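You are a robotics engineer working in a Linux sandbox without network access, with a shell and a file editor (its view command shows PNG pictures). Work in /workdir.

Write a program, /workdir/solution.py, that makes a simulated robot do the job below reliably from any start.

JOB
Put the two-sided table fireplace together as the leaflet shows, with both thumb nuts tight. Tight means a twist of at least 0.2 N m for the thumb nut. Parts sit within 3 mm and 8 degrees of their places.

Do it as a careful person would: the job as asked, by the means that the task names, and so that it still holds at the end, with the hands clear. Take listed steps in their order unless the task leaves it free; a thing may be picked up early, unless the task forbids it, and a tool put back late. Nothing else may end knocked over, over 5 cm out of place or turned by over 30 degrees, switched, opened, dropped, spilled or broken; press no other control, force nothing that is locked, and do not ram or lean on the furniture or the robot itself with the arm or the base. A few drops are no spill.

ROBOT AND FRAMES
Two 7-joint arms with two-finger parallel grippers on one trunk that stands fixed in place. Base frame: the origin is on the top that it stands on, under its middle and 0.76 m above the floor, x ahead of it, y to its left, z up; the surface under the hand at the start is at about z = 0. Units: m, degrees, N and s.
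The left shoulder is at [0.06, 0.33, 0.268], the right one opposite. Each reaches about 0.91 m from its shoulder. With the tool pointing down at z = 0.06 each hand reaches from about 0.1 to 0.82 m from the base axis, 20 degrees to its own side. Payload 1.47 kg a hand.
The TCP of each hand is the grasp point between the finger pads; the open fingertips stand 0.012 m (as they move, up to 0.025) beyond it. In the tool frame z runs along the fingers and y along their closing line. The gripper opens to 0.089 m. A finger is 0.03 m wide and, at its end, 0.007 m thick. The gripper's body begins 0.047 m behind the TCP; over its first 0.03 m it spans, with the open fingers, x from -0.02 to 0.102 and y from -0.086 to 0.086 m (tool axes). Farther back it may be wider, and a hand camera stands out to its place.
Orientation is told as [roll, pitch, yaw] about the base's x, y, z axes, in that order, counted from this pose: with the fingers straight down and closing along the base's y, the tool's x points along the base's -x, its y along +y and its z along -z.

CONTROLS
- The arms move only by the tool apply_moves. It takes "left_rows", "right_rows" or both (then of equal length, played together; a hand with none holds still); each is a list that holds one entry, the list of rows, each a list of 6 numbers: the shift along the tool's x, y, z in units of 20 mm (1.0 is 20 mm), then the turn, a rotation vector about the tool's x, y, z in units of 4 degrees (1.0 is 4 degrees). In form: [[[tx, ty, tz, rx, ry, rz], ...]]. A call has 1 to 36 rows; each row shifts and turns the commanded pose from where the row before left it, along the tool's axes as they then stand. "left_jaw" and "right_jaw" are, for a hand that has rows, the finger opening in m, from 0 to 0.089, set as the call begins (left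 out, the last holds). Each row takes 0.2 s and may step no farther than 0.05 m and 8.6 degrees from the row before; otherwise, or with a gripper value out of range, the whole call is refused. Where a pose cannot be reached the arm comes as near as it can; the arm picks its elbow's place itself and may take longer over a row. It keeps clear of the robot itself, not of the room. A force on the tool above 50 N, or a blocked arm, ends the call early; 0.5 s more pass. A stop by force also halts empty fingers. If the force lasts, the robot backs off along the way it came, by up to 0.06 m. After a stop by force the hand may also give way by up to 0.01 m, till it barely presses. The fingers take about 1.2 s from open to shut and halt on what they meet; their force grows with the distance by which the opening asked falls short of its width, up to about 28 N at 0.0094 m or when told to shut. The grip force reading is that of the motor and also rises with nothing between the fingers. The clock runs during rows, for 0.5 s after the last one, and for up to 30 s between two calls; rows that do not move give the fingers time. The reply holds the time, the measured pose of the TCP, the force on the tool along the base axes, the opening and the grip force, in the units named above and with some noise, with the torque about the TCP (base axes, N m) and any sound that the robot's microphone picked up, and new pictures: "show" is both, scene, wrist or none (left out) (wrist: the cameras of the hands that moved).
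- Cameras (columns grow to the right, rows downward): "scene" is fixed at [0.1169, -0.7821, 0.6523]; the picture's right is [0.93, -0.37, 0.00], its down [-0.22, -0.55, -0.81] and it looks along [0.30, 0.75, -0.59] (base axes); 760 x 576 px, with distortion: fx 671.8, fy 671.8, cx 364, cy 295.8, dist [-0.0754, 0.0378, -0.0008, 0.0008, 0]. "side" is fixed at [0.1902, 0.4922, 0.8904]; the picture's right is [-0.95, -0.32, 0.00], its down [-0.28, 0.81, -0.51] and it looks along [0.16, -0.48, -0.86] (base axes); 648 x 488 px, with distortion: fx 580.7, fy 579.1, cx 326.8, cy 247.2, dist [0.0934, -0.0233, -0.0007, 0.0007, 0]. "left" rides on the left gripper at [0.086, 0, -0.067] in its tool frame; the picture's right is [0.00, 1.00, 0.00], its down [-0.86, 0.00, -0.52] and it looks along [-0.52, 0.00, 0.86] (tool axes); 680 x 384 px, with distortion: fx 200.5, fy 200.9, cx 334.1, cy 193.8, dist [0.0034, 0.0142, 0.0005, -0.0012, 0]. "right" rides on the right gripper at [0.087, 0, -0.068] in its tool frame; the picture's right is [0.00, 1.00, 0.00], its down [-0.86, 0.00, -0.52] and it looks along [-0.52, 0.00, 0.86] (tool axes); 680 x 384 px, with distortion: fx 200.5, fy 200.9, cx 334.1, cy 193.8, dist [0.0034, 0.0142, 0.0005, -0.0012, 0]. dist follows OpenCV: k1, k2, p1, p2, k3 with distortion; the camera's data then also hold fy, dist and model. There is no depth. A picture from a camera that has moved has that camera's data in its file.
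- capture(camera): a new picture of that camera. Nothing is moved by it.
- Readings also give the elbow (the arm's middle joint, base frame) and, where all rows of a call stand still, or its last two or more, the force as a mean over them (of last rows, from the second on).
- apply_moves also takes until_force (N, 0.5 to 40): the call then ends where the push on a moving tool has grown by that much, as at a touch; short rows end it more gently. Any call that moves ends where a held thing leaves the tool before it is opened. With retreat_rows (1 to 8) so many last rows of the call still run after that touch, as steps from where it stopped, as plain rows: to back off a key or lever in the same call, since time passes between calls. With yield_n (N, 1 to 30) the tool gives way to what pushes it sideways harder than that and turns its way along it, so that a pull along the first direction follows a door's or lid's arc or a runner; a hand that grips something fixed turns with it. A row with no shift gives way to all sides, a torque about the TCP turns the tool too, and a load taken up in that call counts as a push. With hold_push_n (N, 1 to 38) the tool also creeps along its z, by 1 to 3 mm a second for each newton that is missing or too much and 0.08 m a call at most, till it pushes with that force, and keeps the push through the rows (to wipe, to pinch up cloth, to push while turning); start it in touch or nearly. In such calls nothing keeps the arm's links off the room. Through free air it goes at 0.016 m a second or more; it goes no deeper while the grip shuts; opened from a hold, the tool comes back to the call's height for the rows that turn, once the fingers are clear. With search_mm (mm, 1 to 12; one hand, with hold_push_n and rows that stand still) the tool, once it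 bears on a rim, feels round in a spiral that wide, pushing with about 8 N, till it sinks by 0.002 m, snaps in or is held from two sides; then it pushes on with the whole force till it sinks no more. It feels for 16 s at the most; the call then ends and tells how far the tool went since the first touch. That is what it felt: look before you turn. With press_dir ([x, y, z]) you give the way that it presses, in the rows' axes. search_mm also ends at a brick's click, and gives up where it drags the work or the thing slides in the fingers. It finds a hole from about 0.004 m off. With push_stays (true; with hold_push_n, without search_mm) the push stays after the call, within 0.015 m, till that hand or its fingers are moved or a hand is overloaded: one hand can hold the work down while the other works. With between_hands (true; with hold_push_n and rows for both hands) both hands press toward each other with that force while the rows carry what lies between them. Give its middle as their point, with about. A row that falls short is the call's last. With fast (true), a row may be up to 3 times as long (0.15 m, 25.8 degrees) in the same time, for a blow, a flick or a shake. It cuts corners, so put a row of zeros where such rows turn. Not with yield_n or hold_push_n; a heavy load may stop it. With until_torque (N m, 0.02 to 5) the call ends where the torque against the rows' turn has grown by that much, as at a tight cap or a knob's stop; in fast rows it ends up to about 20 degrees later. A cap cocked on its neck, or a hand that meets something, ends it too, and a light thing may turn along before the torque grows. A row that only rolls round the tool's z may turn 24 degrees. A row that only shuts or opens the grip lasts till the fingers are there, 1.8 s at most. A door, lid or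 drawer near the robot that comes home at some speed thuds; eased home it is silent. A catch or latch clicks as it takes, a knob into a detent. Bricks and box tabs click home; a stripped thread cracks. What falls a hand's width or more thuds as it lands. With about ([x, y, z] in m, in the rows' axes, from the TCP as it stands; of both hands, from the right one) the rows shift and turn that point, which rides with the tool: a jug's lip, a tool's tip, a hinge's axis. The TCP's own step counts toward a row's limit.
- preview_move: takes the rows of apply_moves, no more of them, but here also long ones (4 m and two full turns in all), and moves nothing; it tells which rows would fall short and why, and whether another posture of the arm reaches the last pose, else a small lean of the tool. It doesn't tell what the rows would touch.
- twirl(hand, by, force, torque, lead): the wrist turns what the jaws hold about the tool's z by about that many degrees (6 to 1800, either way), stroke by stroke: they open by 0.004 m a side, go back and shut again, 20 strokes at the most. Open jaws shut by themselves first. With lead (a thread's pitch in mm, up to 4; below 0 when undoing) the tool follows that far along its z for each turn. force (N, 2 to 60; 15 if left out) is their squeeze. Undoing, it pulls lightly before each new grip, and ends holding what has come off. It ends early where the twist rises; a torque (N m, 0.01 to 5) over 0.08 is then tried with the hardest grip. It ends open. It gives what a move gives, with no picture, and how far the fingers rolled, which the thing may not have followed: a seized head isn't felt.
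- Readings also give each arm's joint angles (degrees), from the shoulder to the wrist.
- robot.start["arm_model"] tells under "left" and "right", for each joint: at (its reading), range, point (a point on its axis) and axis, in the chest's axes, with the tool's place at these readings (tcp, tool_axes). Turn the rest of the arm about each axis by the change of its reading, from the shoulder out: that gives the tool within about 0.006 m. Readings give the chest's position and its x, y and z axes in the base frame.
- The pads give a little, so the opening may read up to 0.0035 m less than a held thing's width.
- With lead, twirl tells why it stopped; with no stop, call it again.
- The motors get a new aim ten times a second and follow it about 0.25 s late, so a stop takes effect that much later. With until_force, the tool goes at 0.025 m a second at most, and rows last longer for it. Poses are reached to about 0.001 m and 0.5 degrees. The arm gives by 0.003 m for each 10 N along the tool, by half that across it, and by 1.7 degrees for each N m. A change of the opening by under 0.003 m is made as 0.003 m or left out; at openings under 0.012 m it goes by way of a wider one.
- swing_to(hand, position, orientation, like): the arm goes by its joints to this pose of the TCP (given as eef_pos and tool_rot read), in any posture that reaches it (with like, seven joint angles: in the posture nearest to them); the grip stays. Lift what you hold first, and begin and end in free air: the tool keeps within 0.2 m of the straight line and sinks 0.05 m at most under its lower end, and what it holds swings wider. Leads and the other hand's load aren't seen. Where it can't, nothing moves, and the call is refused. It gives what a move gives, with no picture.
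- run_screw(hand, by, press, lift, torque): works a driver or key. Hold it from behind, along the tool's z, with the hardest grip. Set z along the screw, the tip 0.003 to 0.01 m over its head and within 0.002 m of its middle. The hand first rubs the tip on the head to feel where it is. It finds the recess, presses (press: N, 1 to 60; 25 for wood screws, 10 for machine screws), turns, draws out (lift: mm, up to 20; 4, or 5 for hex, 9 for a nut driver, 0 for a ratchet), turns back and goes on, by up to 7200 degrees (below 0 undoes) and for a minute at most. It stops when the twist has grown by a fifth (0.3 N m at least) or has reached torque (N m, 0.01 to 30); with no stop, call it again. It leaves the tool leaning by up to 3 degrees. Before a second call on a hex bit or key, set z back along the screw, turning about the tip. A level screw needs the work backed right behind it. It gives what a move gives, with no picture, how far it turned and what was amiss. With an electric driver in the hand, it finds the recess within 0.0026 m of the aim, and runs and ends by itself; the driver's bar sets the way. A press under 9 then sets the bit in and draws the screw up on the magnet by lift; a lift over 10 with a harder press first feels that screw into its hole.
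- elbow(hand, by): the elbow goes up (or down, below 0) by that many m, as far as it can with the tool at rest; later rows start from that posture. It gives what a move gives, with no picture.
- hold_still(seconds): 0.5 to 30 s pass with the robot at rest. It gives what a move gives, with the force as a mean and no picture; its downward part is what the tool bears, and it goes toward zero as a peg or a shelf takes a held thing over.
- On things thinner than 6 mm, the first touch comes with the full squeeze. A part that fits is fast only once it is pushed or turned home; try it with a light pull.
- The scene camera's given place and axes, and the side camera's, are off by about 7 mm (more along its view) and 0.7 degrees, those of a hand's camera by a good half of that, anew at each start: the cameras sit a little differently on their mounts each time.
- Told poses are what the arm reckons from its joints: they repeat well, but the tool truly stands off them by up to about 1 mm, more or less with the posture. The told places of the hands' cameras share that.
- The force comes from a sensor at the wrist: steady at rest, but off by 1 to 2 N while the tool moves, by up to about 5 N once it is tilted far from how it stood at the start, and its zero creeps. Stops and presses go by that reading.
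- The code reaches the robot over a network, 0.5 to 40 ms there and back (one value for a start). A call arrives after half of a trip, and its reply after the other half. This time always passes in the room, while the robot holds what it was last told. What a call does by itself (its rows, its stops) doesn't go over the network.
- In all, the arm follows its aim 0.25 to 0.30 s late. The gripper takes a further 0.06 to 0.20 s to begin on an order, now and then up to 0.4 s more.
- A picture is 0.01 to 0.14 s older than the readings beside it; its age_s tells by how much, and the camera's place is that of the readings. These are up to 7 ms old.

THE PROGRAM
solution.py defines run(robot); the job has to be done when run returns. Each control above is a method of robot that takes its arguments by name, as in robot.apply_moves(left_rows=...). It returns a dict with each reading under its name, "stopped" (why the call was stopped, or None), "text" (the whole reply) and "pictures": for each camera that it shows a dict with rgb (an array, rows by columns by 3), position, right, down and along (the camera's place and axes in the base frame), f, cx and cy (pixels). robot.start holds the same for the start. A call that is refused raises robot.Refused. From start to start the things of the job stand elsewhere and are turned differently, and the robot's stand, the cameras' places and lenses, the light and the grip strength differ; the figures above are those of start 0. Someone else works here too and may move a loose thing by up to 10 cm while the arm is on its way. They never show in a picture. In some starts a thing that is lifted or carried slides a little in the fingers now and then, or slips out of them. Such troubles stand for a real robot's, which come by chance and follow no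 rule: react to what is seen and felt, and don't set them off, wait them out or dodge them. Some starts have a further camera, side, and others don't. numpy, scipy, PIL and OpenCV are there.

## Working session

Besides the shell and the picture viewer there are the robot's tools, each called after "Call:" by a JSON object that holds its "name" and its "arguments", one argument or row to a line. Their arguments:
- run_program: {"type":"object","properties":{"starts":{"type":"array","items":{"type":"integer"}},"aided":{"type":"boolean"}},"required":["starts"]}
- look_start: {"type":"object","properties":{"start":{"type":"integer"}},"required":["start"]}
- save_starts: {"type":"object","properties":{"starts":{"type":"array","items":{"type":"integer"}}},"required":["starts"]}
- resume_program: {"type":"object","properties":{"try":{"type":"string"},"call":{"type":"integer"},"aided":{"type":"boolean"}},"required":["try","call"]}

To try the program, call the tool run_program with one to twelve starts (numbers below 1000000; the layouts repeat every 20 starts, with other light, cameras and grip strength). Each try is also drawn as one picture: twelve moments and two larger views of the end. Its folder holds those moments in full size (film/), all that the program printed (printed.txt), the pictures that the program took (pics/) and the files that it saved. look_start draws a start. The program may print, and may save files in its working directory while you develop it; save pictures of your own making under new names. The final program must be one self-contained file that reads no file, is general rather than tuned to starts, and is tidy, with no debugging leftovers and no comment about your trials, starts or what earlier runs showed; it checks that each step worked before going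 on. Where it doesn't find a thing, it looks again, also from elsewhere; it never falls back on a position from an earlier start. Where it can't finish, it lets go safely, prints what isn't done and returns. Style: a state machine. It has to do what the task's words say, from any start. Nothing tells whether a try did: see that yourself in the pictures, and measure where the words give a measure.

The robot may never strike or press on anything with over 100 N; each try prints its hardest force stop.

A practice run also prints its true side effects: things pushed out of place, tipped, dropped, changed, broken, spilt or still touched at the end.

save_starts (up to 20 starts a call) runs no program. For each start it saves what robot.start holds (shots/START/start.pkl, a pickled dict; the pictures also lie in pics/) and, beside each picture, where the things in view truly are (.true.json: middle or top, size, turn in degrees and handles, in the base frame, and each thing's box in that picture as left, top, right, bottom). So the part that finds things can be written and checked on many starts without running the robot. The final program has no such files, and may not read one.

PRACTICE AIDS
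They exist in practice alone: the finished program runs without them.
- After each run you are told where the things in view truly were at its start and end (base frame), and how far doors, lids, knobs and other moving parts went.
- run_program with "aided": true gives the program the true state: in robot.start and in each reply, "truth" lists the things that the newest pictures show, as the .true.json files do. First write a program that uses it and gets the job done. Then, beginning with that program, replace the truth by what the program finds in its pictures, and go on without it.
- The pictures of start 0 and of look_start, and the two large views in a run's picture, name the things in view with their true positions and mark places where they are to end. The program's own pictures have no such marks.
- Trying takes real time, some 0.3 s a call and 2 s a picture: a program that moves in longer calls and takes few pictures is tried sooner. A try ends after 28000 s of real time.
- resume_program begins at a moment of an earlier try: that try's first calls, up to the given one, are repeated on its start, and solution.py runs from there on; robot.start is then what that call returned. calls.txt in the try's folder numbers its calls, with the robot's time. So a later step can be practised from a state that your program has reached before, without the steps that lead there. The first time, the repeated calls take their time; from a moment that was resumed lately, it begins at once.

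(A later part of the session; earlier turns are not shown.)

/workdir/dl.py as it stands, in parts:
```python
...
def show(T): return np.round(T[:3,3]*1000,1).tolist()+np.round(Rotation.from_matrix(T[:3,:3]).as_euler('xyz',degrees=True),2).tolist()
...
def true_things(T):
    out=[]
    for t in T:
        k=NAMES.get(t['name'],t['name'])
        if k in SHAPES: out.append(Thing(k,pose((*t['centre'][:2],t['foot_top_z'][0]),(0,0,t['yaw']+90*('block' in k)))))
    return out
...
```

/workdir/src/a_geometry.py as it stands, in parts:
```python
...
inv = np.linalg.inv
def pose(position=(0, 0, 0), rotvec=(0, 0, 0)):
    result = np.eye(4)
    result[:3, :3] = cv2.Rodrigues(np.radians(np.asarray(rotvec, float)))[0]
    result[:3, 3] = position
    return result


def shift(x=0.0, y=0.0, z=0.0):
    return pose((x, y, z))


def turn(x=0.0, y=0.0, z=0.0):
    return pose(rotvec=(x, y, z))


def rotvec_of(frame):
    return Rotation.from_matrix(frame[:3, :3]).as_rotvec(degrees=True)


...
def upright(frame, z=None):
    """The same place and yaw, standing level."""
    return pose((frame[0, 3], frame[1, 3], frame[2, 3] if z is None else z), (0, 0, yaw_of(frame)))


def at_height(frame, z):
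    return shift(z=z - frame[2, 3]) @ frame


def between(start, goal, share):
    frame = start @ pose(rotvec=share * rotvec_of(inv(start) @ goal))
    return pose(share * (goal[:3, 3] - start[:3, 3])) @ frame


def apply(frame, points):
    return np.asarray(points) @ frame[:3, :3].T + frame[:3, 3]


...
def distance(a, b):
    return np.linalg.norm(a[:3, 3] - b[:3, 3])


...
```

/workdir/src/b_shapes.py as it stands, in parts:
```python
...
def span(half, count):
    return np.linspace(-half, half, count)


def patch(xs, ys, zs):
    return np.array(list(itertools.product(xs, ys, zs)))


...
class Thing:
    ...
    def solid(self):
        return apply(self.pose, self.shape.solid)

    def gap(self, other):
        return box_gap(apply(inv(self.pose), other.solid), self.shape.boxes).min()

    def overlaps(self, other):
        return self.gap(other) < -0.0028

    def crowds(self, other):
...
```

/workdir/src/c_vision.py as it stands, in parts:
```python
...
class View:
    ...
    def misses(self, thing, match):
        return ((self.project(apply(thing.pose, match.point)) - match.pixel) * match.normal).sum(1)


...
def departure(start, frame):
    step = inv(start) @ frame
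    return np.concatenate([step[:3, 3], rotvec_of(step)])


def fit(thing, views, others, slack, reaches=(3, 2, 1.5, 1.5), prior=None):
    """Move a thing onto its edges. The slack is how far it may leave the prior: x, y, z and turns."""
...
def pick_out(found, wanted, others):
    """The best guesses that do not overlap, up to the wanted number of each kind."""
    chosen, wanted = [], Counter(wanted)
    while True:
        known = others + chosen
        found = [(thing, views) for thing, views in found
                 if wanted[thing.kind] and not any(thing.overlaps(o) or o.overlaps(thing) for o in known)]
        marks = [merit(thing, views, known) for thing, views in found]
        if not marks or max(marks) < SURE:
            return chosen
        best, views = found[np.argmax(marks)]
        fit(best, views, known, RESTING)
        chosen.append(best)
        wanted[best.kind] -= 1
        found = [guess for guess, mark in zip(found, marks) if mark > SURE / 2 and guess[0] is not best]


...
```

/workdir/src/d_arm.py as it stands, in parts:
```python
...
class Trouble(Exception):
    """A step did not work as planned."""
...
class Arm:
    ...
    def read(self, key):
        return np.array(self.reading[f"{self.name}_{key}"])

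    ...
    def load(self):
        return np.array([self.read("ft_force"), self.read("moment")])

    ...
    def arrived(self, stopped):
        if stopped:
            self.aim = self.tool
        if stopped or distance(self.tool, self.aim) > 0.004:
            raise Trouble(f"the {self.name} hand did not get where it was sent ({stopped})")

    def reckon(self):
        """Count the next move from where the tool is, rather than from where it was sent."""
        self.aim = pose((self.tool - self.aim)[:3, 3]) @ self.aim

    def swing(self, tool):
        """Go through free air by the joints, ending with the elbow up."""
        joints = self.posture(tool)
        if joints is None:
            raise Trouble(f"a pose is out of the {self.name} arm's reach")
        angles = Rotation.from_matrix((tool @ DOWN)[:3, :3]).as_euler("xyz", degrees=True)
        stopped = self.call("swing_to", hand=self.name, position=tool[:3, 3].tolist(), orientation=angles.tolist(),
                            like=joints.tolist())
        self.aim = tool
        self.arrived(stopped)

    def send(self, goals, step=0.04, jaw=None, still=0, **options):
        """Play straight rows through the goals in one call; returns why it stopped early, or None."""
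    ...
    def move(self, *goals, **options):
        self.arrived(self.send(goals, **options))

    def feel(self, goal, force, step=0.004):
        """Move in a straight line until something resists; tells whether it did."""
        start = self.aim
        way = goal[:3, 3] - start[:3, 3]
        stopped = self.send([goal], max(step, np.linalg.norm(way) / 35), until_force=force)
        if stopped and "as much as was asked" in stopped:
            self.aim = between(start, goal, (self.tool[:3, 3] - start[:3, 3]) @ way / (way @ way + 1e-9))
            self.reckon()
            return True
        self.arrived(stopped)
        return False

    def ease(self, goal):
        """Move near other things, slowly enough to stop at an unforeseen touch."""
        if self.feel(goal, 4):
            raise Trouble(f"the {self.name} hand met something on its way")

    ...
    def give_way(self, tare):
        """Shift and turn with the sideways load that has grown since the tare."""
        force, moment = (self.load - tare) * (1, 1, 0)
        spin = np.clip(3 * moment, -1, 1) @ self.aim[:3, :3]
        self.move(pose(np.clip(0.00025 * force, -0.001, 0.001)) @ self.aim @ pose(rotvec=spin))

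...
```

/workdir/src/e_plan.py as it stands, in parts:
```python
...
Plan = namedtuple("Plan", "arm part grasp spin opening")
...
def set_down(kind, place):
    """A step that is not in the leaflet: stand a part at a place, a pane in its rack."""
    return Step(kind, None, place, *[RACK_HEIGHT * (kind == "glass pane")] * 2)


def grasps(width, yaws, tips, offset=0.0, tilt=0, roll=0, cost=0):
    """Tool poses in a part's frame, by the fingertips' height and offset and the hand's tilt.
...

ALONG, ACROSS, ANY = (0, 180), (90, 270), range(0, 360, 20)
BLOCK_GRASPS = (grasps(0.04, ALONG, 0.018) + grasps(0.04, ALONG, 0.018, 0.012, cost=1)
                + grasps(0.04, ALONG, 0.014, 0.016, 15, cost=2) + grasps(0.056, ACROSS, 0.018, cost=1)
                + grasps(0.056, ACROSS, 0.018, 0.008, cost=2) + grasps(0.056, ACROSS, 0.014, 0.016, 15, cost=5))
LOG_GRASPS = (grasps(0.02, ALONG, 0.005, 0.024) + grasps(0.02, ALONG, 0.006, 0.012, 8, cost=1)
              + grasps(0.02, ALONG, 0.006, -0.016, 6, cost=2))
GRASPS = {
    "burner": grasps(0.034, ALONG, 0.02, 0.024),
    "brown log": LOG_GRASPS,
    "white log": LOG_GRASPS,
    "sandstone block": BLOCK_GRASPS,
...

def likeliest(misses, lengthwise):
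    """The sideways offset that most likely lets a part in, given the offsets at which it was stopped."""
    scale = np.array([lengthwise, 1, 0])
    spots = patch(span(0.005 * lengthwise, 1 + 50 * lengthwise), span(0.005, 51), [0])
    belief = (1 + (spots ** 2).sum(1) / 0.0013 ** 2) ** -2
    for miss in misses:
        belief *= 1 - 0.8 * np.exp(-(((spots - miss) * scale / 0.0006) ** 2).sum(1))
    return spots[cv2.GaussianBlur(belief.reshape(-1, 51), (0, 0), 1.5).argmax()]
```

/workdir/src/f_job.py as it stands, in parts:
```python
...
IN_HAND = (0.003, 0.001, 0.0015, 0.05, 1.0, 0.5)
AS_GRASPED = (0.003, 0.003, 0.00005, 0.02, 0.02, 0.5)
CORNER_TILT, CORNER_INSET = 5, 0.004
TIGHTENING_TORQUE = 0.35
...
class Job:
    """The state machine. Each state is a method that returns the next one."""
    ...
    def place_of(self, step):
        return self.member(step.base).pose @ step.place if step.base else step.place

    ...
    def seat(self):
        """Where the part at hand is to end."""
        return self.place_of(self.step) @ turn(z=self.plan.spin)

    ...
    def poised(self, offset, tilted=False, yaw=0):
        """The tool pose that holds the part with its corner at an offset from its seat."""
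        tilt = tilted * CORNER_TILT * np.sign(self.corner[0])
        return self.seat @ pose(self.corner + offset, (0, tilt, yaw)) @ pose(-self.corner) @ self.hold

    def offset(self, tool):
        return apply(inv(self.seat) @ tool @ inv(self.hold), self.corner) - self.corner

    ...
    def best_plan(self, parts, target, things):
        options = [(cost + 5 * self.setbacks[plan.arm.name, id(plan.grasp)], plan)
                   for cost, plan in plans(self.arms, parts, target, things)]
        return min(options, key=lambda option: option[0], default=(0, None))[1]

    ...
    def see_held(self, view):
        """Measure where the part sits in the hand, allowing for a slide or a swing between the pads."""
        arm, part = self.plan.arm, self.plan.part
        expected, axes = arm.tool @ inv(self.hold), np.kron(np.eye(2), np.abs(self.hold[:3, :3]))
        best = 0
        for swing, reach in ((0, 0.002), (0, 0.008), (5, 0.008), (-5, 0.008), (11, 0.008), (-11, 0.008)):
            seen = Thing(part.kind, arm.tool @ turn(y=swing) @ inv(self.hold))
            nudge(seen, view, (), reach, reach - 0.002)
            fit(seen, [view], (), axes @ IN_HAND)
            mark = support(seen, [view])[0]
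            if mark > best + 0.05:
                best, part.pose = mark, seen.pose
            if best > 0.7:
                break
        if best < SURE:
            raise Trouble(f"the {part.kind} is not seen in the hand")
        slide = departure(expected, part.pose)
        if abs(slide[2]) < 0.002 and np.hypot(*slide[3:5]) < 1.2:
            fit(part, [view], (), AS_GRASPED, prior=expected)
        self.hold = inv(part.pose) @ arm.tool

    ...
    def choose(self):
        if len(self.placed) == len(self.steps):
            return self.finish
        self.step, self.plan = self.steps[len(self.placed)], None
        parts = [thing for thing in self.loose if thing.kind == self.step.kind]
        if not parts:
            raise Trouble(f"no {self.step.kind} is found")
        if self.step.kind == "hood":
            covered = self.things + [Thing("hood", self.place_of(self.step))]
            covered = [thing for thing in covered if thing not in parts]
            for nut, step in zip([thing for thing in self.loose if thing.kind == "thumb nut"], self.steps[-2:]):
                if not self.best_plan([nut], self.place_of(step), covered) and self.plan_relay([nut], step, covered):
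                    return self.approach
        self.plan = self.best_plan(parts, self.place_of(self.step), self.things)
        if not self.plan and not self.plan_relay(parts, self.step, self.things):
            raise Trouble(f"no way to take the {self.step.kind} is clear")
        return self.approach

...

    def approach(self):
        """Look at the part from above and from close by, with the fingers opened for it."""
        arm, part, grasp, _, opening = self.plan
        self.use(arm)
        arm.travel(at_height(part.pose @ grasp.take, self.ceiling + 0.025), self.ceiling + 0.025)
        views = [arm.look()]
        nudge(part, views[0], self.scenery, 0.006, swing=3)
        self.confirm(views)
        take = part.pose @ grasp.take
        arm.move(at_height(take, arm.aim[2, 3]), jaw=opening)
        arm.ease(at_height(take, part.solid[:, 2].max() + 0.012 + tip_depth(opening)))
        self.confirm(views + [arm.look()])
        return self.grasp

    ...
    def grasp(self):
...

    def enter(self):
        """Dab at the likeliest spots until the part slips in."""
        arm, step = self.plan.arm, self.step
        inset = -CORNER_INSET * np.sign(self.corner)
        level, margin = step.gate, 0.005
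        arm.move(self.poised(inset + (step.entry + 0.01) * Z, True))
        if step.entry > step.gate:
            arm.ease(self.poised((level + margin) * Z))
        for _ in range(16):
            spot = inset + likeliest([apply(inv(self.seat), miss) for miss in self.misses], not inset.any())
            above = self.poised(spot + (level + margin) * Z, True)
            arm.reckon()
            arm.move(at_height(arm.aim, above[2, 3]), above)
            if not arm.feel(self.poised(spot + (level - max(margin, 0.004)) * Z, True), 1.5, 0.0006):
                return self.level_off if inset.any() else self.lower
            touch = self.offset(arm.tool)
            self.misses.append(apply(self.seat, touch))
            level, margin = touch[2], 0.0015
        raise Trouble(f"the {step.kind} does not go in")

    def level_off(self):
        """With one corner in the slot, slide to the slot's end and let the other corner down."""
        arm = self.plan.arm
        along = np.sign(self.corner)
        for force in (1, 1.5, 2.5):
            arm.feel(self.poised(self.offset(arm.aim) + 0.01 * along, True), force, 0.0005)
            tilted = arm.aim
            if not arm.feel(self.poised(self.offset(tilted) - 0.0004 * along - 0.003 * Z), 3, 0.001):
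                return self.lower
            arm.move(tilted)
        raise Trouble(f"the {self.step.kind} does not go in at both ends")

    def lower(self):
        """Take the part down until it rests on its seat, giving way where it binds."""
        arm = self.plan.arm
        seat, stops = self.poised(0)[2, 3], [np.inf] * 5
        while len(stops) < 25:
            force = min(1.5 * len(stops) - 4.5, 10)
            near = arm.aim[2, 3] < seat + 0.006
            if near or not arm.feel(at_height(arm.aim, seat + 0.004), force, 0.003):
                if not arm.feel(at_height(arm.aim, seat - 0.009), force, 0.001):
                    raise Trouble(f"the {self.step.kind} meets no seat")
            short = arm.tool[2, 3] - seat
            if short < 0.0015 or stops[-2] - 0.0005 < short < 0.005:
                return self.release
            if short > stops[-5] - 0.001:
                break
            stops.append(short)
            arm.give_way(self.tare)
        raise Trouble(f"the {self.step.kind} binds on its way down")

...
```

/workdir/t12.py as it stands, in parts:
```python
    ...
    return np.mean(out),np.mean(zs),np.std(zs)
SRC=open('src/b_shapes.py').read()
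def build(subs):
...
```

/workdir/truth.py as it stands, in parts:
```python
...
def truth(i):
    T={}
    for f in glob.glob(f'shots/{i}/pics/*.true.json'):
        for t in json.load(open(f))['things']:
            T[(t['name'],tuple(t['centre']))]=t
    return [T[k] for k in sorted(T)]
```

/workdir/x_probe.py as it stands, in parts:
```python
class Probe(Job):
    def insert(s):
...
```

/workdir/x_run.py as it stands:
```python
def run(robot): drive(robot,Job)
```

```bash
cd /workdir && python3 - <<'EOF'
def sub(p,*pairs):
    s=open(p).read()
    for a,b in pairs:
        if isinstance(a,tuple):
            i=s.index(a[0]); j=s.index(a[1],i); s=s[:i]+b+s[j:]
        else:
            assert a in s,(p,a); s=s.replace(a,b)
    open(p,'w').write(s)
sub('src/b_shapes.py',("        return self.gap(other) < -0.0028\n","        return distance(self.pose, other.pose) < 0.01 or min(self.gap(other), other.gap(self)) < -0.0028\n"))
sub('src/c_vision.py',("thing.overlaps(o) or o.overlaps(thing) for o in known","thing.overlaps(other) for other in known"))
sub('src/a_geometry.py',(("def between(start","def apply("),""))
sub('src/d_arm.py',(("        start = self.aim\n        way = goal[:3, 3] - start[:3, 3]\n        stopped","        self.arrived(stopped)\n        return False"),
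'''        turning = np.linalg.norm(rotvec_of(inv(self.aim) @ goal)) > 1
        stopped = self.send([goal], max(step, distance(self.aim, goal) / 35), until_force=force)
        if stopped and "as much as was asked" in stopped:
            self.aim = self.tool if turning else goal
            self.reckon()
            return True
'''))
sub('src/e_plan.py',(("def likeliest(","    return spots["),'''def likeliest(misses, lengthwise):
    """The sideways offset that most likely lets a part in, given where it was stopped and how a bevel pushed it."""
    scale = np.array([lengthwise, 1, 0])
    spots = patch(span(0.005 * lengthwise, 1 + 50 * lengthwise), span(0.005, 51), [0])
    belief = (1 + (spots ** 2).sum(1) / 0.0013 ** 2) ** -2
    for spot, push in misses:
        away = (spots - spot) * scale
        belief *= 1 - 0.8 * np.exp(-(away ** 2).sum(1) / 0.0006 ** 2)
        belief *= 0.03 + 1 / (1 + np.exp(-np.clip(away @ push / 0.0003, -20, 20)))
'''),
('''+ grasps(0.02, ALONG, 0.006, -0.016, 6, cost=2))''','''+ grasps(0.02, ALONG, 0.006, -0.016, 6, cost=2) + shifted(0.02, ALONG, 0.005, 0, -0.024, 0.034, -0.034))'''),
('''grasps(0.056, ACROSS, 0.014, 0.016, 15, cost=5))''','''grasps(0.056, ACROSS, 0.014, 0.016, 15, cost=5)
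                + shifted(0.04, ALONG, 0.018, -0.012, 0.02, -0.02) + shifted(0.056, ACROSS, 0.018, -0.012))'''),
('''"burner": grasps(0.034, ALONG, 0.02, 0.024),''','''"burner": grasps(0.034, ALONG, 0.02, 0.024) + shifted(0.034, ALONG, 0.02, 0, -0.024, 0.036, -0.036),'''),
('''"white log": LOG_GRASPS,''','''"white log": LOG_GRASPS + grasps(0.076, ACROSS, 0.005, cost=8),'''),
('''ALONG, ACROSS, ANY =''','''def shifted(width, yaws, tips, *offsets):
    """Further grasps, for a part that stands in a tight spot."""
    return [grasp for offset in offsets for grasp in grasps(width, yaws, tips, offset, cost=7)]


ALONG, ACROSS, ANY ='''))
sub('src/f_job.py',
("AS_GRASPED = (0.003, 0.003, 0.00005, 0.02, 0.02, 0.5)\n",""),
(("        slide = departure(expected","        self.hold = inv(part.pose) @ arm.tool"),""),
("        expected, axes = arm.tool @ inv(self.hold), np.kron(np.eye(2), np.abs(self.hold[:3, :3]))\n","        slack = np.kron(np.eye(2), np.abs(self.hold[:3, :3])) @ IN_HAND\n"),
("fit(seen, [view], (), axes @ IN_HAND)","fit(seen, [view], (), slack)"),
("((0, 0.002), (0, 0.008), (5, 0.008)","((0, 0.002), (0, 0.005), (0, 0.008), (5, 0.008)"),
("            if mark > best + 0.05:","            if mark > best + 0.03:"),
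("            if best > 0.7:","            if best > 0.75:"),
(("    def enter(self):","    def lower(self):"),'''    def enter(self):
        """Dab at the likeliest spots until the part slips in."""
        arm, step, back = self.plan.arm, self.step, inv(self.seat)
        inset = -CORNER_INSET * np.sign(self.corner)
        level, margin = step.gate, 0.006
        arm.move(self.poised(inset + (step.entry + 0.01) * Z, True))
        if step.entry > step.gate:
            arm.ease(self.poised((level + margin) * Z))
        for _ in range(12):
            spot = inset + likeliest([(apply(back, at), back[:3, :3] @ push) for at, push in self.misses], not inset.any())
            above = self.poised(spot + (level + margin) * Z, True)
            arm.reckon()
            arm.move(at_height(arm.aim, above[2, 3]), above)
            tare = arm.load
            if not arm.feel(self.poised(spot + (level - 0.005) * Z, True), 1.5, 0.0006):
                return self.level_off if inset.any() else self.lower
            touch = self.offset(arm.tool)
            arm.move(shift(z=-0.001) @ arm.aim, still=2)
            self.misses.append((apply(self.seat, touch), (arm.load - tare)[0]))
            level, margin = max(touch[2], step.gate - 0.002), 0.002
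        raise Trouble(f"the {step.kind} does not go in")

    def level_off(self):
        """With one corner in the slot, slide to the slot's end and let the other corner down."""
        arm = self.plan.arm
        along = np.sign(self.corner)
        for force in (1, 1.5, 2.5, 3.5):
            arm.feel(self.poised(self.offset(arm.aim) + 0.01 * along, True), force, 0.0005)
            corner = self.offset(arm.aim)
            arm.feel(self.poised(corner - 0.0003 * along - 0.002 * Z), 3, 0.001)
            far_corner = apply(inv(self.seat) @ arm.tool @ inv(self.hold), -self.corner)
            if far_corner[2] < self.step.gate - 0.004:
                arm.move(self.poised(self.offset(arm.aim) - 0.0002 * along))
                return self.lower
            arm.move(self.poised(corner, True))
            arm.give_way(self.tare)
        raise Trouble(f"the {self.step.kind} does not go in at both ends")

'''),
(("        if self.step.kind == \"hood\":","    def approach(self):"),'''        if self.step.kind == "hood" and self.plan_for_nuts(parts):
            return self.approach
        self.plan = self.best_plan(parts, self.place_of(self.step), self.things)
        if self.plan or self.plan_relay(parts, self.step, self.things):
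            return self.approach
        neighbours = [thing for thing in self.loose if thing not in parts and any(map(thing.crowds, parts))]
        for thing in sorted(neighbours, key=lambda thing: min(map(thing.gap, parts))):
            if self.plan_relay([thing]):
                return self.approach
        raise Trouble(f"no way to take the {self.step.kind} is clear")

    def plan_for_nuts(self, hoods):
        """Plan to move a nut that the fitted hood would put out of reach, if there is one."""
        covered = [thing for thing in self.things if thing not in hoods] + [Thing("hood", self.place_of(self.step))]
        nuts = [thing for thing in self.loose if thing.kind == "thumb nut"]
        return any(not self.best_plan([nut], self.place_of(step), covered) and self.plan_relay([nut], step, covered)
                   for nut, step in zip(nuts, self.steps[-2:]))

    def plan_relay(self, parts, step=None, later=None):
        """Plan to move one of the parts to a free place; with a step, to one from which it can go on to its seat."""
        kind = parts[0].kind
        front = self.plinth.pose[:3, 3] * (1, 1, 0) - 0.14 * X
        places = [pose(front + y * Y, (0, 0, yaw)) for y in (0, 0.08, -0.08) for yaw in (90, 0)] + self.vacated
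        for place in places if kind != "glass pane" else ():
            moved = Thing(kind, place)
            if any(map(moved.crowds, self.things)):
                continue
            if not step or self.best_plan([moved], self.place_of(step), later):
                self.plan = self.best_plan(parts, place, self.things)
                if self.plan:
                    self.step = set_down(kind, place)
                    return True
        return False

'''))
EOF
cat > t7.py <<'EOF'
# planner Monte Carlo: t7.py seed first last ; one random part is moved just before its step
exec(open('dl.py').read())
from truth import truth
PL=pickle.load(open('v/plinths.pkl','rb')); rng=np.random.default_rng(int(sys.argv[1])); MOVE=int(sys.argv[1])>0
class R: pass
for s in range(int(sys.argv[2]),int(sys.argv[3])):
    R.start=pickle.load(open(f'shots/{s}/start.pkl','rb')); j=Job(R); j.plinth=Thing('plinth',PL[s]); t0=time.time()
    j.loose=[t for t in true_things(truth(s)) if t.kind!='plinth']; j.racks=[Thing('rack',t.pose) for t in j.loose if t.kind=='glass pane']
    trays=[t for t in truth(s) if 'tray' in t['name']]; line=f'{s}: '; moved=set()
    for it in range(30):
        if len(j.placed)==14: break
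        try:
            j.choose(); p=j.plan.part
            if MOVE and p.kind!='glass pane' and len(j.placed) not in moved:
                moved.add(len(j.placed)); old=p.pose
                for _ in range(200):
                    a=rng.uniform(0,6.28); q=Thing(p.kind,pose(rng.uniform(.03,.1)*np.array([np.cos(a),np.sin(a),0]))@old@turn(z=rng.uniform(-10,10)))
                    ok=any((np.abs(q.solid[:,:2]-t['centre'][:2])<(.155,.1)).all() for t in trays) or not trays
                    if ok and all(min(q.gap(o),o.gap(q))>.006 for o in j.things if o is not p): p.pose=q.pose; break
                j.choose()
        except Trouble as e: line+=f'NONE({j.step.kind} {[show(t.pose)[:2] for t in j.loose if t.kind==j.step.kind]}) '; j.plan=Plan(j.arms[0],[t for t in j.loose if t.kind==j.step.kind][0],None,0,0)
        pl=j.plan; j.vacated.insert(0,upright(pl.part.pose)); pl.part.pose=j.seat
        if pl.grasp: line+=f"{pl.arm.name[0]}{pl.grasp.cost}{'' if j.step.base else '[R '+pl.part.kind[:5]+']'} "
        if j.step.base: j.loose.remove(pl.part); j.placed.append(pl.part)
    print(line,round(time.time()-t0),flush=True)
EOF
./build.sh x_rec.py x_run.py; (timeout 570 python3 t7.py 1 0 10 > v/o1.txt 2>&1 &  timeout 570 python3 t7.py 1 10 20 > v/o2.txt 2>&1; wait); cat v/o1.txt v/o2.txt
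```

```text
1573 solution.py
0: l0 l0 r0 l2 l2 l0 l0 l1 l2 r0 r0 r0 r0 NONE(thumb nut [[365.0, -213.0]])  564
10: l0 l0 r0 l2 l2 l1 r0 l0 l0 r0 r0 r0 r0 r0  57
11: l0 l0 r7 l2 l2 l0 l0 l0 l1 r0 r0 r0 r0 r0  55
12: l0 l0 r1 l2 l2 l0 l0 l0 l0 r0 r0 r0 r0 r2  50
13: l0 l0 r0 l2 l2 l0 l0 l0 l0 r0 r0 r0 r2 l0  54
14: l0 l0 r1 l2 l2 l0 l2 l0 l0 r0 r0 r0 r0 r0  58
15: l0 l0 r0 l2 r2 l0 r0 l0 l0 r0 r0 r0 r0 l0  56
16: l0 l0 r0 l2 l2 l0 l0 l0 l0 r0 r0 r0 r0 r2  54
17: l0 l0 r2 l2 l2 l0 l0 r1 l1 r0 r0 r0 r0 l0  55
18: l0 l0 r0 l2 l2 l0 l1 l0 l0 r0 r0 r0 r0 r2  50
19: l0 l0 r0 l2 l2 l0 l2 l0 r0 r0 r0 r0 r2 l0  45
```

```bash
cd /workdir && wc -l src/* && cat build.sh
```

```text
   92 src/a_geometry.py
  283 src/b_shapes.py
  328 src/c_vision.py
  183 src/d_arm.py
  132 src/e_plan.py
  501 src/f_job.py
    2 src/g_run.py
 1521 total
#!/bin/bash
cd /workdir; cat src/[a-w]_*.py "$@" > solution.py; python3 -m py_compile solution.py && wc -l solution.py
```

```bash
cd /workdir && cat src/a_geometry.py src/b_shapes.py
```

```text
"""Put the two-sided table fireplace together as its leaflet shows.

Everything is found with the hand cameras, by fitting edge models of the parts to their pictures.
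A state machine takes each part through: choose, pick, align, insert, release and verify.
Lengths are in metres, angles in degrees, poses are 4 x 4 matrices in the base frame.
"""
import itertools
from collections import Counter, namedtuple

import cv2
import numpy as np
from scipy.spatial.transform import Rotation

# ---------------------------------------------------------------------------------------------
# Poses
# ---------------------------------------------------------------------------------------------

X, Y, Z = np.eye(3)
DOWN = np.diag([-1.0, 1.0, -1.0, 1.0])
inv = np.linalg.inv


def pose(position=(0, 0, 0), rotvec=(0, 0, 0)):
    result = np.eye(4)
    result[:3, :3] = cv2.Rodrigues(np.radians(np.asarray(rotvec, float)))[0]
    result[:3, 3] = position
    return result


def shift(x=0.0, y=0.0, z=0.0):
    return pose((x, y, z))


def turn(x=0.0, y=0.0, z=0.0):
    return pose(rotvec=(x, y, z))


def rotvec_of(frame):
    return Rotation.from_matrix(frame[:3, :3]).as_rotvec(degrees=True)


def yaw_of(frame):
    return np.degrees(np.arctan2(frame[1, 0], frame[0, 0]))


def lean_of(frame):
    return np.degrees(np.arccos(np.clip(frame[2, 2], -1, 1)))


def upright(frame, z=None):
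    """The same place and yaw, standing level."""
    return pose((frame[0, 3], frame[1, 3], frame[2, 3] if z is None else z), (0, 0, yaw_of(frame)))


def at_height(frame, z):
    return shift(z=z - frame[2, 3]) @ frame


def apply(frame, points):
    return np.asarray(points) @ frame[:3, :3].T + frame[:3, 3]


def unit(vectors):
    return vectors / (np.linalg.norm(vectors, axis=-1, keepdims=True) + 1e-12)


def wrap(angle, period=360.0):
    return (angle + period / 2) % period - period / 2


def distance(a, b):
    return np.linalg.norm(a[:3, 3] - b[:3, 3])


def box_gap(points, boxes):
    """Signed distance from each point to the nearest of some boxes, given as (low, high) corners."""
    over = np.maximum(boxes[:, 0] - points[:, None], points[:, None] - boxes[:, 1])
    return (np.linalg.norm(np.maximum(over, 0), axis=2) + np.minimum(over.max(2), 0)).min(1)


def hidden_by(points, eye, boxes):
    """Which points have one of the boxes between them and the eye."""
    ray = (eye - points)[:, None] + 1e-12
    near, far = (boxes[:, 0] - points[:, None]) / ray, (boxes[:, 1] - points[:, None]) / ray
    enter, leave = np.minimum(near, far).max(2), np.maximum(near, far).min(2)
    return (np.maximum(enter, 0) < np.minimum(leave, 1)).any(1)


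def grown(boxes, margin):
    return boxes + np.array([-margin, margin])[:, None]


# ---------------------------------------------------------------------------------------------
# The parts. Each has its origin under its middle and its x along its length.
# ---------------------------------------------------------------------------------------------

TRAY_FLOOR = 0.005
PLINTH_TOP = 0.036
POST_X = 0.1
POST_TOP = 0.1425
STUD_TOP = 0.155
POCKET_FLOOR = 0.021
SLOT_Y = 0.04
SLOT_FLOOR = 0.021
BLOCK_HEIGHT = 0.036
BURNER_TOP = 0.03
PIN_X = 0.024
PIN_TOP = 0.06
LOG_HEIGHT = 0.018
PANE_HEIGHT = 0.121
RACK_HEIGHT = 0.018
HOOD_PLATE = 0.004
HOOD_HEIGHT = 0.048
NUT_HEIGHT = 0.016
THREAD_PITCH = 0.001

Edges = namedtuple("Edges", "point tangent dark length")


def span(half, count):
    return np.linspace(-half, half, count)


def patch(xs, ys, zs):
    return np.array(list(itertools.product(xs, ys, zs)))


def rectangle(half_x, half_y, z, x=0.0, y=0.0):
    return np.array([(x + a * half_x, y + b * half_y, z) for a, b in ((1, 1), (-1, 1), (-1, -1), (1, -1))])


def circle(radius, z, x=0.0, count=12):
    angle = np.arange(count) * 2 * np.pi / count
    reach = radius / np.cos(np.pi / count)
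    return np.stack([x + reach * np.cos(angle), reach * np.sin(angle), np.full(count, z)], 1)


def sides(corners):
    return zip(corners, np.roll(corners, -1, 0))


class Shape:
    """The edges by which a thing is seen, and the boxes by which it hides and blocks others."""

    def __init__(self, plane, period=180, spacing=0.003, bevel=0.0):
        self.plane, self.period, self.spacing, self.bevel = plane, period, spacing, bevel
        self.samples = np.zeros((0, 18))
        self.boxes = np.zeros((0, 2, 3))
        self.solid = np.zeros((0, 3))
        self.rods = []
        self.skin = self.colour = None

    def paint(self, skin, light, warmth):
        """Points of plain surface, and the range of their log brightness and log red to blue against the plinth."""
        self.skin, self.colour = skin, np.array([light, warmth])

    def line(self, a, b, faces=(Z, Z), dark=(0, 0, 0), weight=1.0, rim=False, key=False):
        """An edge between two faces. A rim shows only as outline; key edges lead the search."""
        a, b = np.asarray(a, float), np.asarray(b, float)
        length = np.linalg.norm(b - a)
        count = max(1, round(length / self.spacing))
        rest = np.concatenate([unit(b - a), *faces, dark, [weight * length / count, rim, key]])
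        points = a + np.outer((np.arange(count) + 0.5) / count, b - a)
        self.samples = np.vstack([self.samples, np.hstack([points, np.tile(rest, (count, 1))])])

    def hole(self, corners, weight=1.0, dark=1, key=True):
        for a, b in sides(corners):
            self.line(a, b, dark=dark * unit(np.cross(Z, b - a)), weight=weight, key=key)

    def prism(self, corners, height, weight=1.0, foot=0.5, dark=0, rim=False, key=False):
        """An upright prism below the given top corners."""
        outward = [unit(np.cross(b - a, Z)) for a, b in sides(corners)]
        for i, (a, b) in enumerate(sides(corners)):
            inside = -dark * outward[i]
            self.line(a, b, (Z, outward[i]), inside, weight, rim, key)
            if foot:
                self.line(a - height * Z, b - height * Z, (-Z, outward[i]), inside, foot * weight, True)
            if len(corners) == 4:
                self.line(a, a - height * Z, (outward[i - 1], outward[i]), weight=0.7 * weight, rim=True)

    def box(self, half_x, half_y, low, high, x=0.0):
        corners = np.array([(x - half_x, -half_y, low), (x + half_x, half_y, high)])
        points = patch(*(np.linspace(a, b, int((b - a) / 0.006) + 2) for a, b in corners.T))
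        self.solid = np.vstack([self.solid, points[box_gap(points, corners[None]) > -1e-6]])
        self.boxes = np.vstack([self.boxes, [corners]])

    def rod(self, x, radius, low, high, weight=1.0):
        self.rods.append((x, radius, low, high, weight))

    def edges(self, eye):
        """The edges that face an eye, in the shape's own frame."""
        s = self.samples
        sight = unit(eye - s[:, :3])
        first, second = (sight * s[:, 6:9]).sum(1), (sight * s[:, 9:12]).sum(1)
        shown = np.where(s[:, 16] > 0, first * second < 0, np.maximum(first, second) > 0.1)
        bend, middle = (s[:, 6:9] * s[:, 9:12]).sum(1)[:, None], s[:, 6:9] + s[:, 9:12]
        crease = (np.minimum(first, second) > 0)[:, None] & (bend < 0.99)
        outward = unit(np.cross(s[:, 3:6], sight))
        outward = np.where(crease, unit(middle), outward * np.sign((outward * middle).sum(1))[:, None])
        points = s[:, :3] + self.bevel * (bend < 0.99) * (outward - middle / (1 + bend))
        rows = [np.hstack([points, s[:, 3:6], s[:, 12:15] * ~crease, s[:, 15:16]])[shown]]
        for x, radius, low, high, weight in self.rods:
            across = unit(np.cross(eye - x * X, Z))
            heights = np.arange(low, high, 0.002)
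            for side in (radius, -radius):
                points = x * X + side * across + np.outer(heights, Z)
                rows.append(np.hstack([points, np.tile([*Z, 0, 0, 0, 0.002 * weight], (len(heights), 1))]))
        rows = np.vstack(rows)
        rows = rows[~hidden_by(rows[:, :3] + 0.003 * unit(eye - rows[:, :3]), eye, grown(self.boxes, -0.0003))]
        return Edges(rows[:, :3], rows[:, 3:6], rows[:, 6:9], rows[:, 9])


def plinth_shape():
    shape = Shape(PLINTH_TOP, spacing=0.004)
    shape.prism(rectangle(0.13, 0.06, PLINTH_TOP), PLINTH_TOP, weight=0.6, foot=0, key=True)
    shape.box(0.13, 0.06, 0, PLINTH_TOP)
    shape.paint(patch(span(0.12, 9), (-0.052, -0.028, 0.028, 0.052), [PLINTH_TOP]), (-0.6, 0.6), (-0.3, 0.3))
    shape.hole(rectangle(0.056, 0.018, PLINTH_TOP), weight=0.6)
    for side in (1, -1):
        shape.hole(rectangle(0.071, 0.003, PLINTH_TOP, y=side * SLOT_Y))
        shape.prism(rectangle(0.0058, 0.0058, POST_TOP, side * POST_X), POST_TOP - PLINTH_TOP - 0.01, foot=0)
        shape.box(0.0058, 0.0058, PLINTH_TOP, POST_TOP, side * POST_X)
        shape.rod(side * POST_X, 0.003, POST_TOP + 0.003, STUD_TOP - 0.002)
        shape.hole(circle(0.0025, STUD_TOP - 0.0003, side * POST_X), weight=2, dark=0, key=False)
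        shape.box(0.002, 0.002, POST_TOP, STUD_TOP, side * POST_X)
    return shape


def rack_shape():
    shape = Shape(RACK_HEIGHT)
    shape.box(0.08, 0.018, 0, RACK_HEIGHT)
    return shape


def block_shape(light, warmth):
    shape = Shape(BLOCK_HEIGHT, bevel=0.0008)
    shape.prism(rectangle(0.028, 0.02, BLOCK_HEIGHT), BLOCK_HEIGHT, key=True)
    shape.hole(rectangle(0.0067, 0.0067, BLOCK_HEIGHT), weight=3)
    shape.box(0.028, 0.02, 0, BLOCK_HEIGHT)
    shape.paint(patch((-0.022, -0.014, 0.014, 0.022), span(0.014, 3), [BLOCK_HEIGHT]), light, warmth)
    return shape


def burner_shape():
    shape = Shape(BURNER_TOP, bevel=0.0006)
    shape.prism(rectangle(0.055, 0.017, BURNER_TOP), BURNER_TOP, foot=0.3, key=True)
    shape.box(0.055, 0.017, 0, BURNER_TOP)
    shape.paint(patch(span(0.048, 7), span(0.008, 3), [BURNER_TOP]), (-0.6, 1.0), (-0.1, 0.25))
    for side in (1, -1):
        shape.hole(rectangle(0.0464, 0.001, BURNER_TOP, y=side * 0.0136))
        shape.rod(side * PIN_X, 0.0025, BURNER_TOP + 0.003, PIN_TOP - 0.002)
        shape.box(0.0015, 0.0015, BURNER_TOP, PIN_TOP, side * PIN_X)
    return shape


def log_shape(half, dark, light, warmth):
    shape = Shape(LOG_HEIGHT - 0.003, bevel=0.0008)
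    upper = np.array([(0, 0.0101, 0.0042), (0, 0.0061, 0.009), (0, -0.0061, 0.009), (0, -0.0101, 0.0042)])
    ring = np.vstack([upper, -upper]) + LOG_HEIGHT / 2 * Z
    outward = [unit(np.cross(b - a, X)) for a, b in sides(ring)]
    for i, (a, b) in enumerate(sides(ring)):
        inside = -dark * unit(outward[i - 1] + outward[i])
        shape.line(a - half * X, a + half * X, (outward[i - 1], outward[i]), inside, rim=True, key=i in (0, 3))
        for end in (X, -X):
            shape.line(a + half * end, b + half * end, (outward[i], end), weight=1.5, key=i < 3)
    for side in (1, -1):
        shape.hole(circle(0.0031, LOG_HEIGHT, side * PIN_X), weight=4)
    shape.box(half, 0.005, 0, LOG_HEIGHT)
    shape.box(half, 0.0098, 0.0045, 0.0135)
    shape.paint(patch((0.005 - half, -0.014, -0.005, 0.005, 0.014, half - 0.005), span(0.003, 3), [LOG_HEIGHT]),
                light, warmth)
    return shape


def pane_shape():
    shape = Shape(PANE_HEIGHT - 0.003, bevel=0.001)
    shape.prism(rectangle(0.07, 0.0032, PANE_HEIGHT), 0.0085, foot=1, dark=1, rim=True, key=True)
    shape.box(0.07, 0.003, PANE_HEIGHT - 0.0085, PANE_HEIGHT)
    shape.box(0.07, 0.002, 0, PANE_HEIGHT - 0.0085)
    shape.paint(patch(span(0.065, 14), [0], [PANE_HEIGHT - 0.001]), (-1.1, -0.35), (-0.1, 0.1))
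    return shape


def hood_shape():
    shape = Shape(HOOD_PLATE, spacing=0.004)
    shape.prism(rectangle(0.122, 0.047, HOOD_PLATE), HOOD_PLATE, weight=0.7, foot=1, dark=1, rim=True, key=True)
    shape.prism(rectangle(0.017, 0.017, HOOD_HEIGHT), 0.02, weight=1.5, foot=0)
    shape.hole(rectangle(0.0575, 0.0414, HOOD_PLATE), dark=0)
    shape.box(0.122, 0.047, 0, HOOD_PLATE)
    shape.box(0.036, 0.029, 0, 0.016)
    shape.box(0.017, 0.017, 0, HOOD_HEIGHT)
    shape.paint(patch(span(0.114, 8), span(0.038, 4), [HOOD_PLATE]), (-1.0, -0.3), (-0.12, 0.02))
    for side in (1, -1):
        shape.hole(circle(0.0035, HOOD_PLATE, side * POST_X), dark=0, key=False)
    return shape


def nut_shape():
    shape = Shape(NUT_HEIGHT, period=0)
    shape.prism(circle(0.013, NUT_HEIGHT - 0.001, count=24), 0.0093, rim=True, key=True)
    shape.hole(circle(0.0035, NUT_HEIGHT), weight=3)
    shape.rod(0, 0.0132, 0.007, NUT_HEIGHT - 0.001)
    shape.box(0.009, 0.009, 0, NUT_HEIGHT)
    shape.solid = np.vstack([circle(0.0128, z) for z in span(0.008, 4) + NUT_HEIGHT / 2] + [shape.solid])
    shape.paint(circle(0.008, NUT_HEIGHT), (-0.6, 0.6), (0.6, 1.3))
    return shape


def fingers_shape():
    """The outline of the fully opened fingers as the hand's camera sees it, in the tool frame."""
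    shape = Shape(0, spacing=0.0015)
    outline = (((0.0129, 0.0475, 0.01215), (0.0129, 0.052, 0.01215), -Z),
               ((0.0089, 0.04535, 0.01135), (-0.0121, 0.04535, 0.01135), Y),
               ((-0.0141, 0.0445, 0.0088), (-0.0141, 0.0445, -0.0182), Y),
               ((0.0139, 0.053, 0.0088), (0.0139, 0.053, -0.0052), -Y),
               ((0.0139, 0.0542, -0.0112), (0.0139, 0.0542, -0.0242), -Y))
    for side, line in itertools.product((1, -1), outline):
        a, b, dark = np.array(line) * (1, side, 1)
        shape.line(a, b, (-Z, -Z), dark)
    return shape


SHAPES = {
    "fingers": fingers_shape(),
    "plinth": plinth_shape(),
    "rack": rack_shape(),
    "burner": burner_shape(),
    "brown log": log_shape(0.05, 1, (-1.1, -0.4), (0.15, 0.4)),
    "white log": log_shape(0.038, 0, (0.1, 0.6), (-0.02, 0.11)),
    "sandstone block": block_shape((-0.3, 0.55), (0.24, 0.48)),
    "slate block": block_shape((-0.7, 0.1), (-0.2, -0.03)),
    "glass pane": pane_shape(),
    "hood": hood_shape(),
    "thumb nut": nut_shape(),
}


class Thing:
    def __init__(self, kind, frame):
        self.kind, self.shape, self.pose = kind, SHAPES[kind], frame

    @property
    def solid(self):
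        return apply(self.pose, self.shape.solid)

    def gap(self, other):
        return box_gap(apply(inv(self.pose), other.solid), self.shape.boxes).min()

    def overlaps(self, other):
        return distance(self.pose, other.pose) < 0.01 or min(self.gap(other), other.gap(self)) < -0.0028

    def crowds(self, other):
        return min(self.gap(other), other.gap(self)) < 0.012

    def resembles(self, other):
        return self.kind == other.kind and distance(self.pose, other.pose) < 0.008


def tip_depth(opening):
    """How far the fingertips stand beyond the TCP: the fingers swing on parallel links."""
    return np.sqrt(0.055 ** 2 - (opening / 2 - 0.009) ** 2) - 0.0302


def hand_boxes(opening):
    """The gripper with its camera, in the tool frame."""
    tip, pad = tip_depth(opening), opening / 2
    boxes = [((-0.023, -0.05, -0.06), (0.023, 0.05, -0.047)), ((-0.029, -0.052, -0.085), (0.029, 0.052, -0.06)),
             ((-0.04, -0.052, -0.2), (0.04, 0.052, -0.085)), ((-0.06, -0.03, -0.125), (-0.03, 0.03, -0.08)),
             ((0.078, -0.02, -0.1), (0.11, 0.02, -0.062)), ((0.035, -0.008, -0.13), (0.08, 0.008, -0.092))]
    for thick, back, front in ((0.008, 0.012, 0), (0.011, 0.038, 0.012), (0.024, 0.05, 0.038), (0.042, 0.1, 0.05)):
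        boxes.append(((-0.016, pad, tip - back), (0.016, pad + thick, tip - front)))
        boxes.append(((-0.016, -pad - thick, tip - back), (0.016, -pad, tip - front)))
    return np.array(boxes)
```

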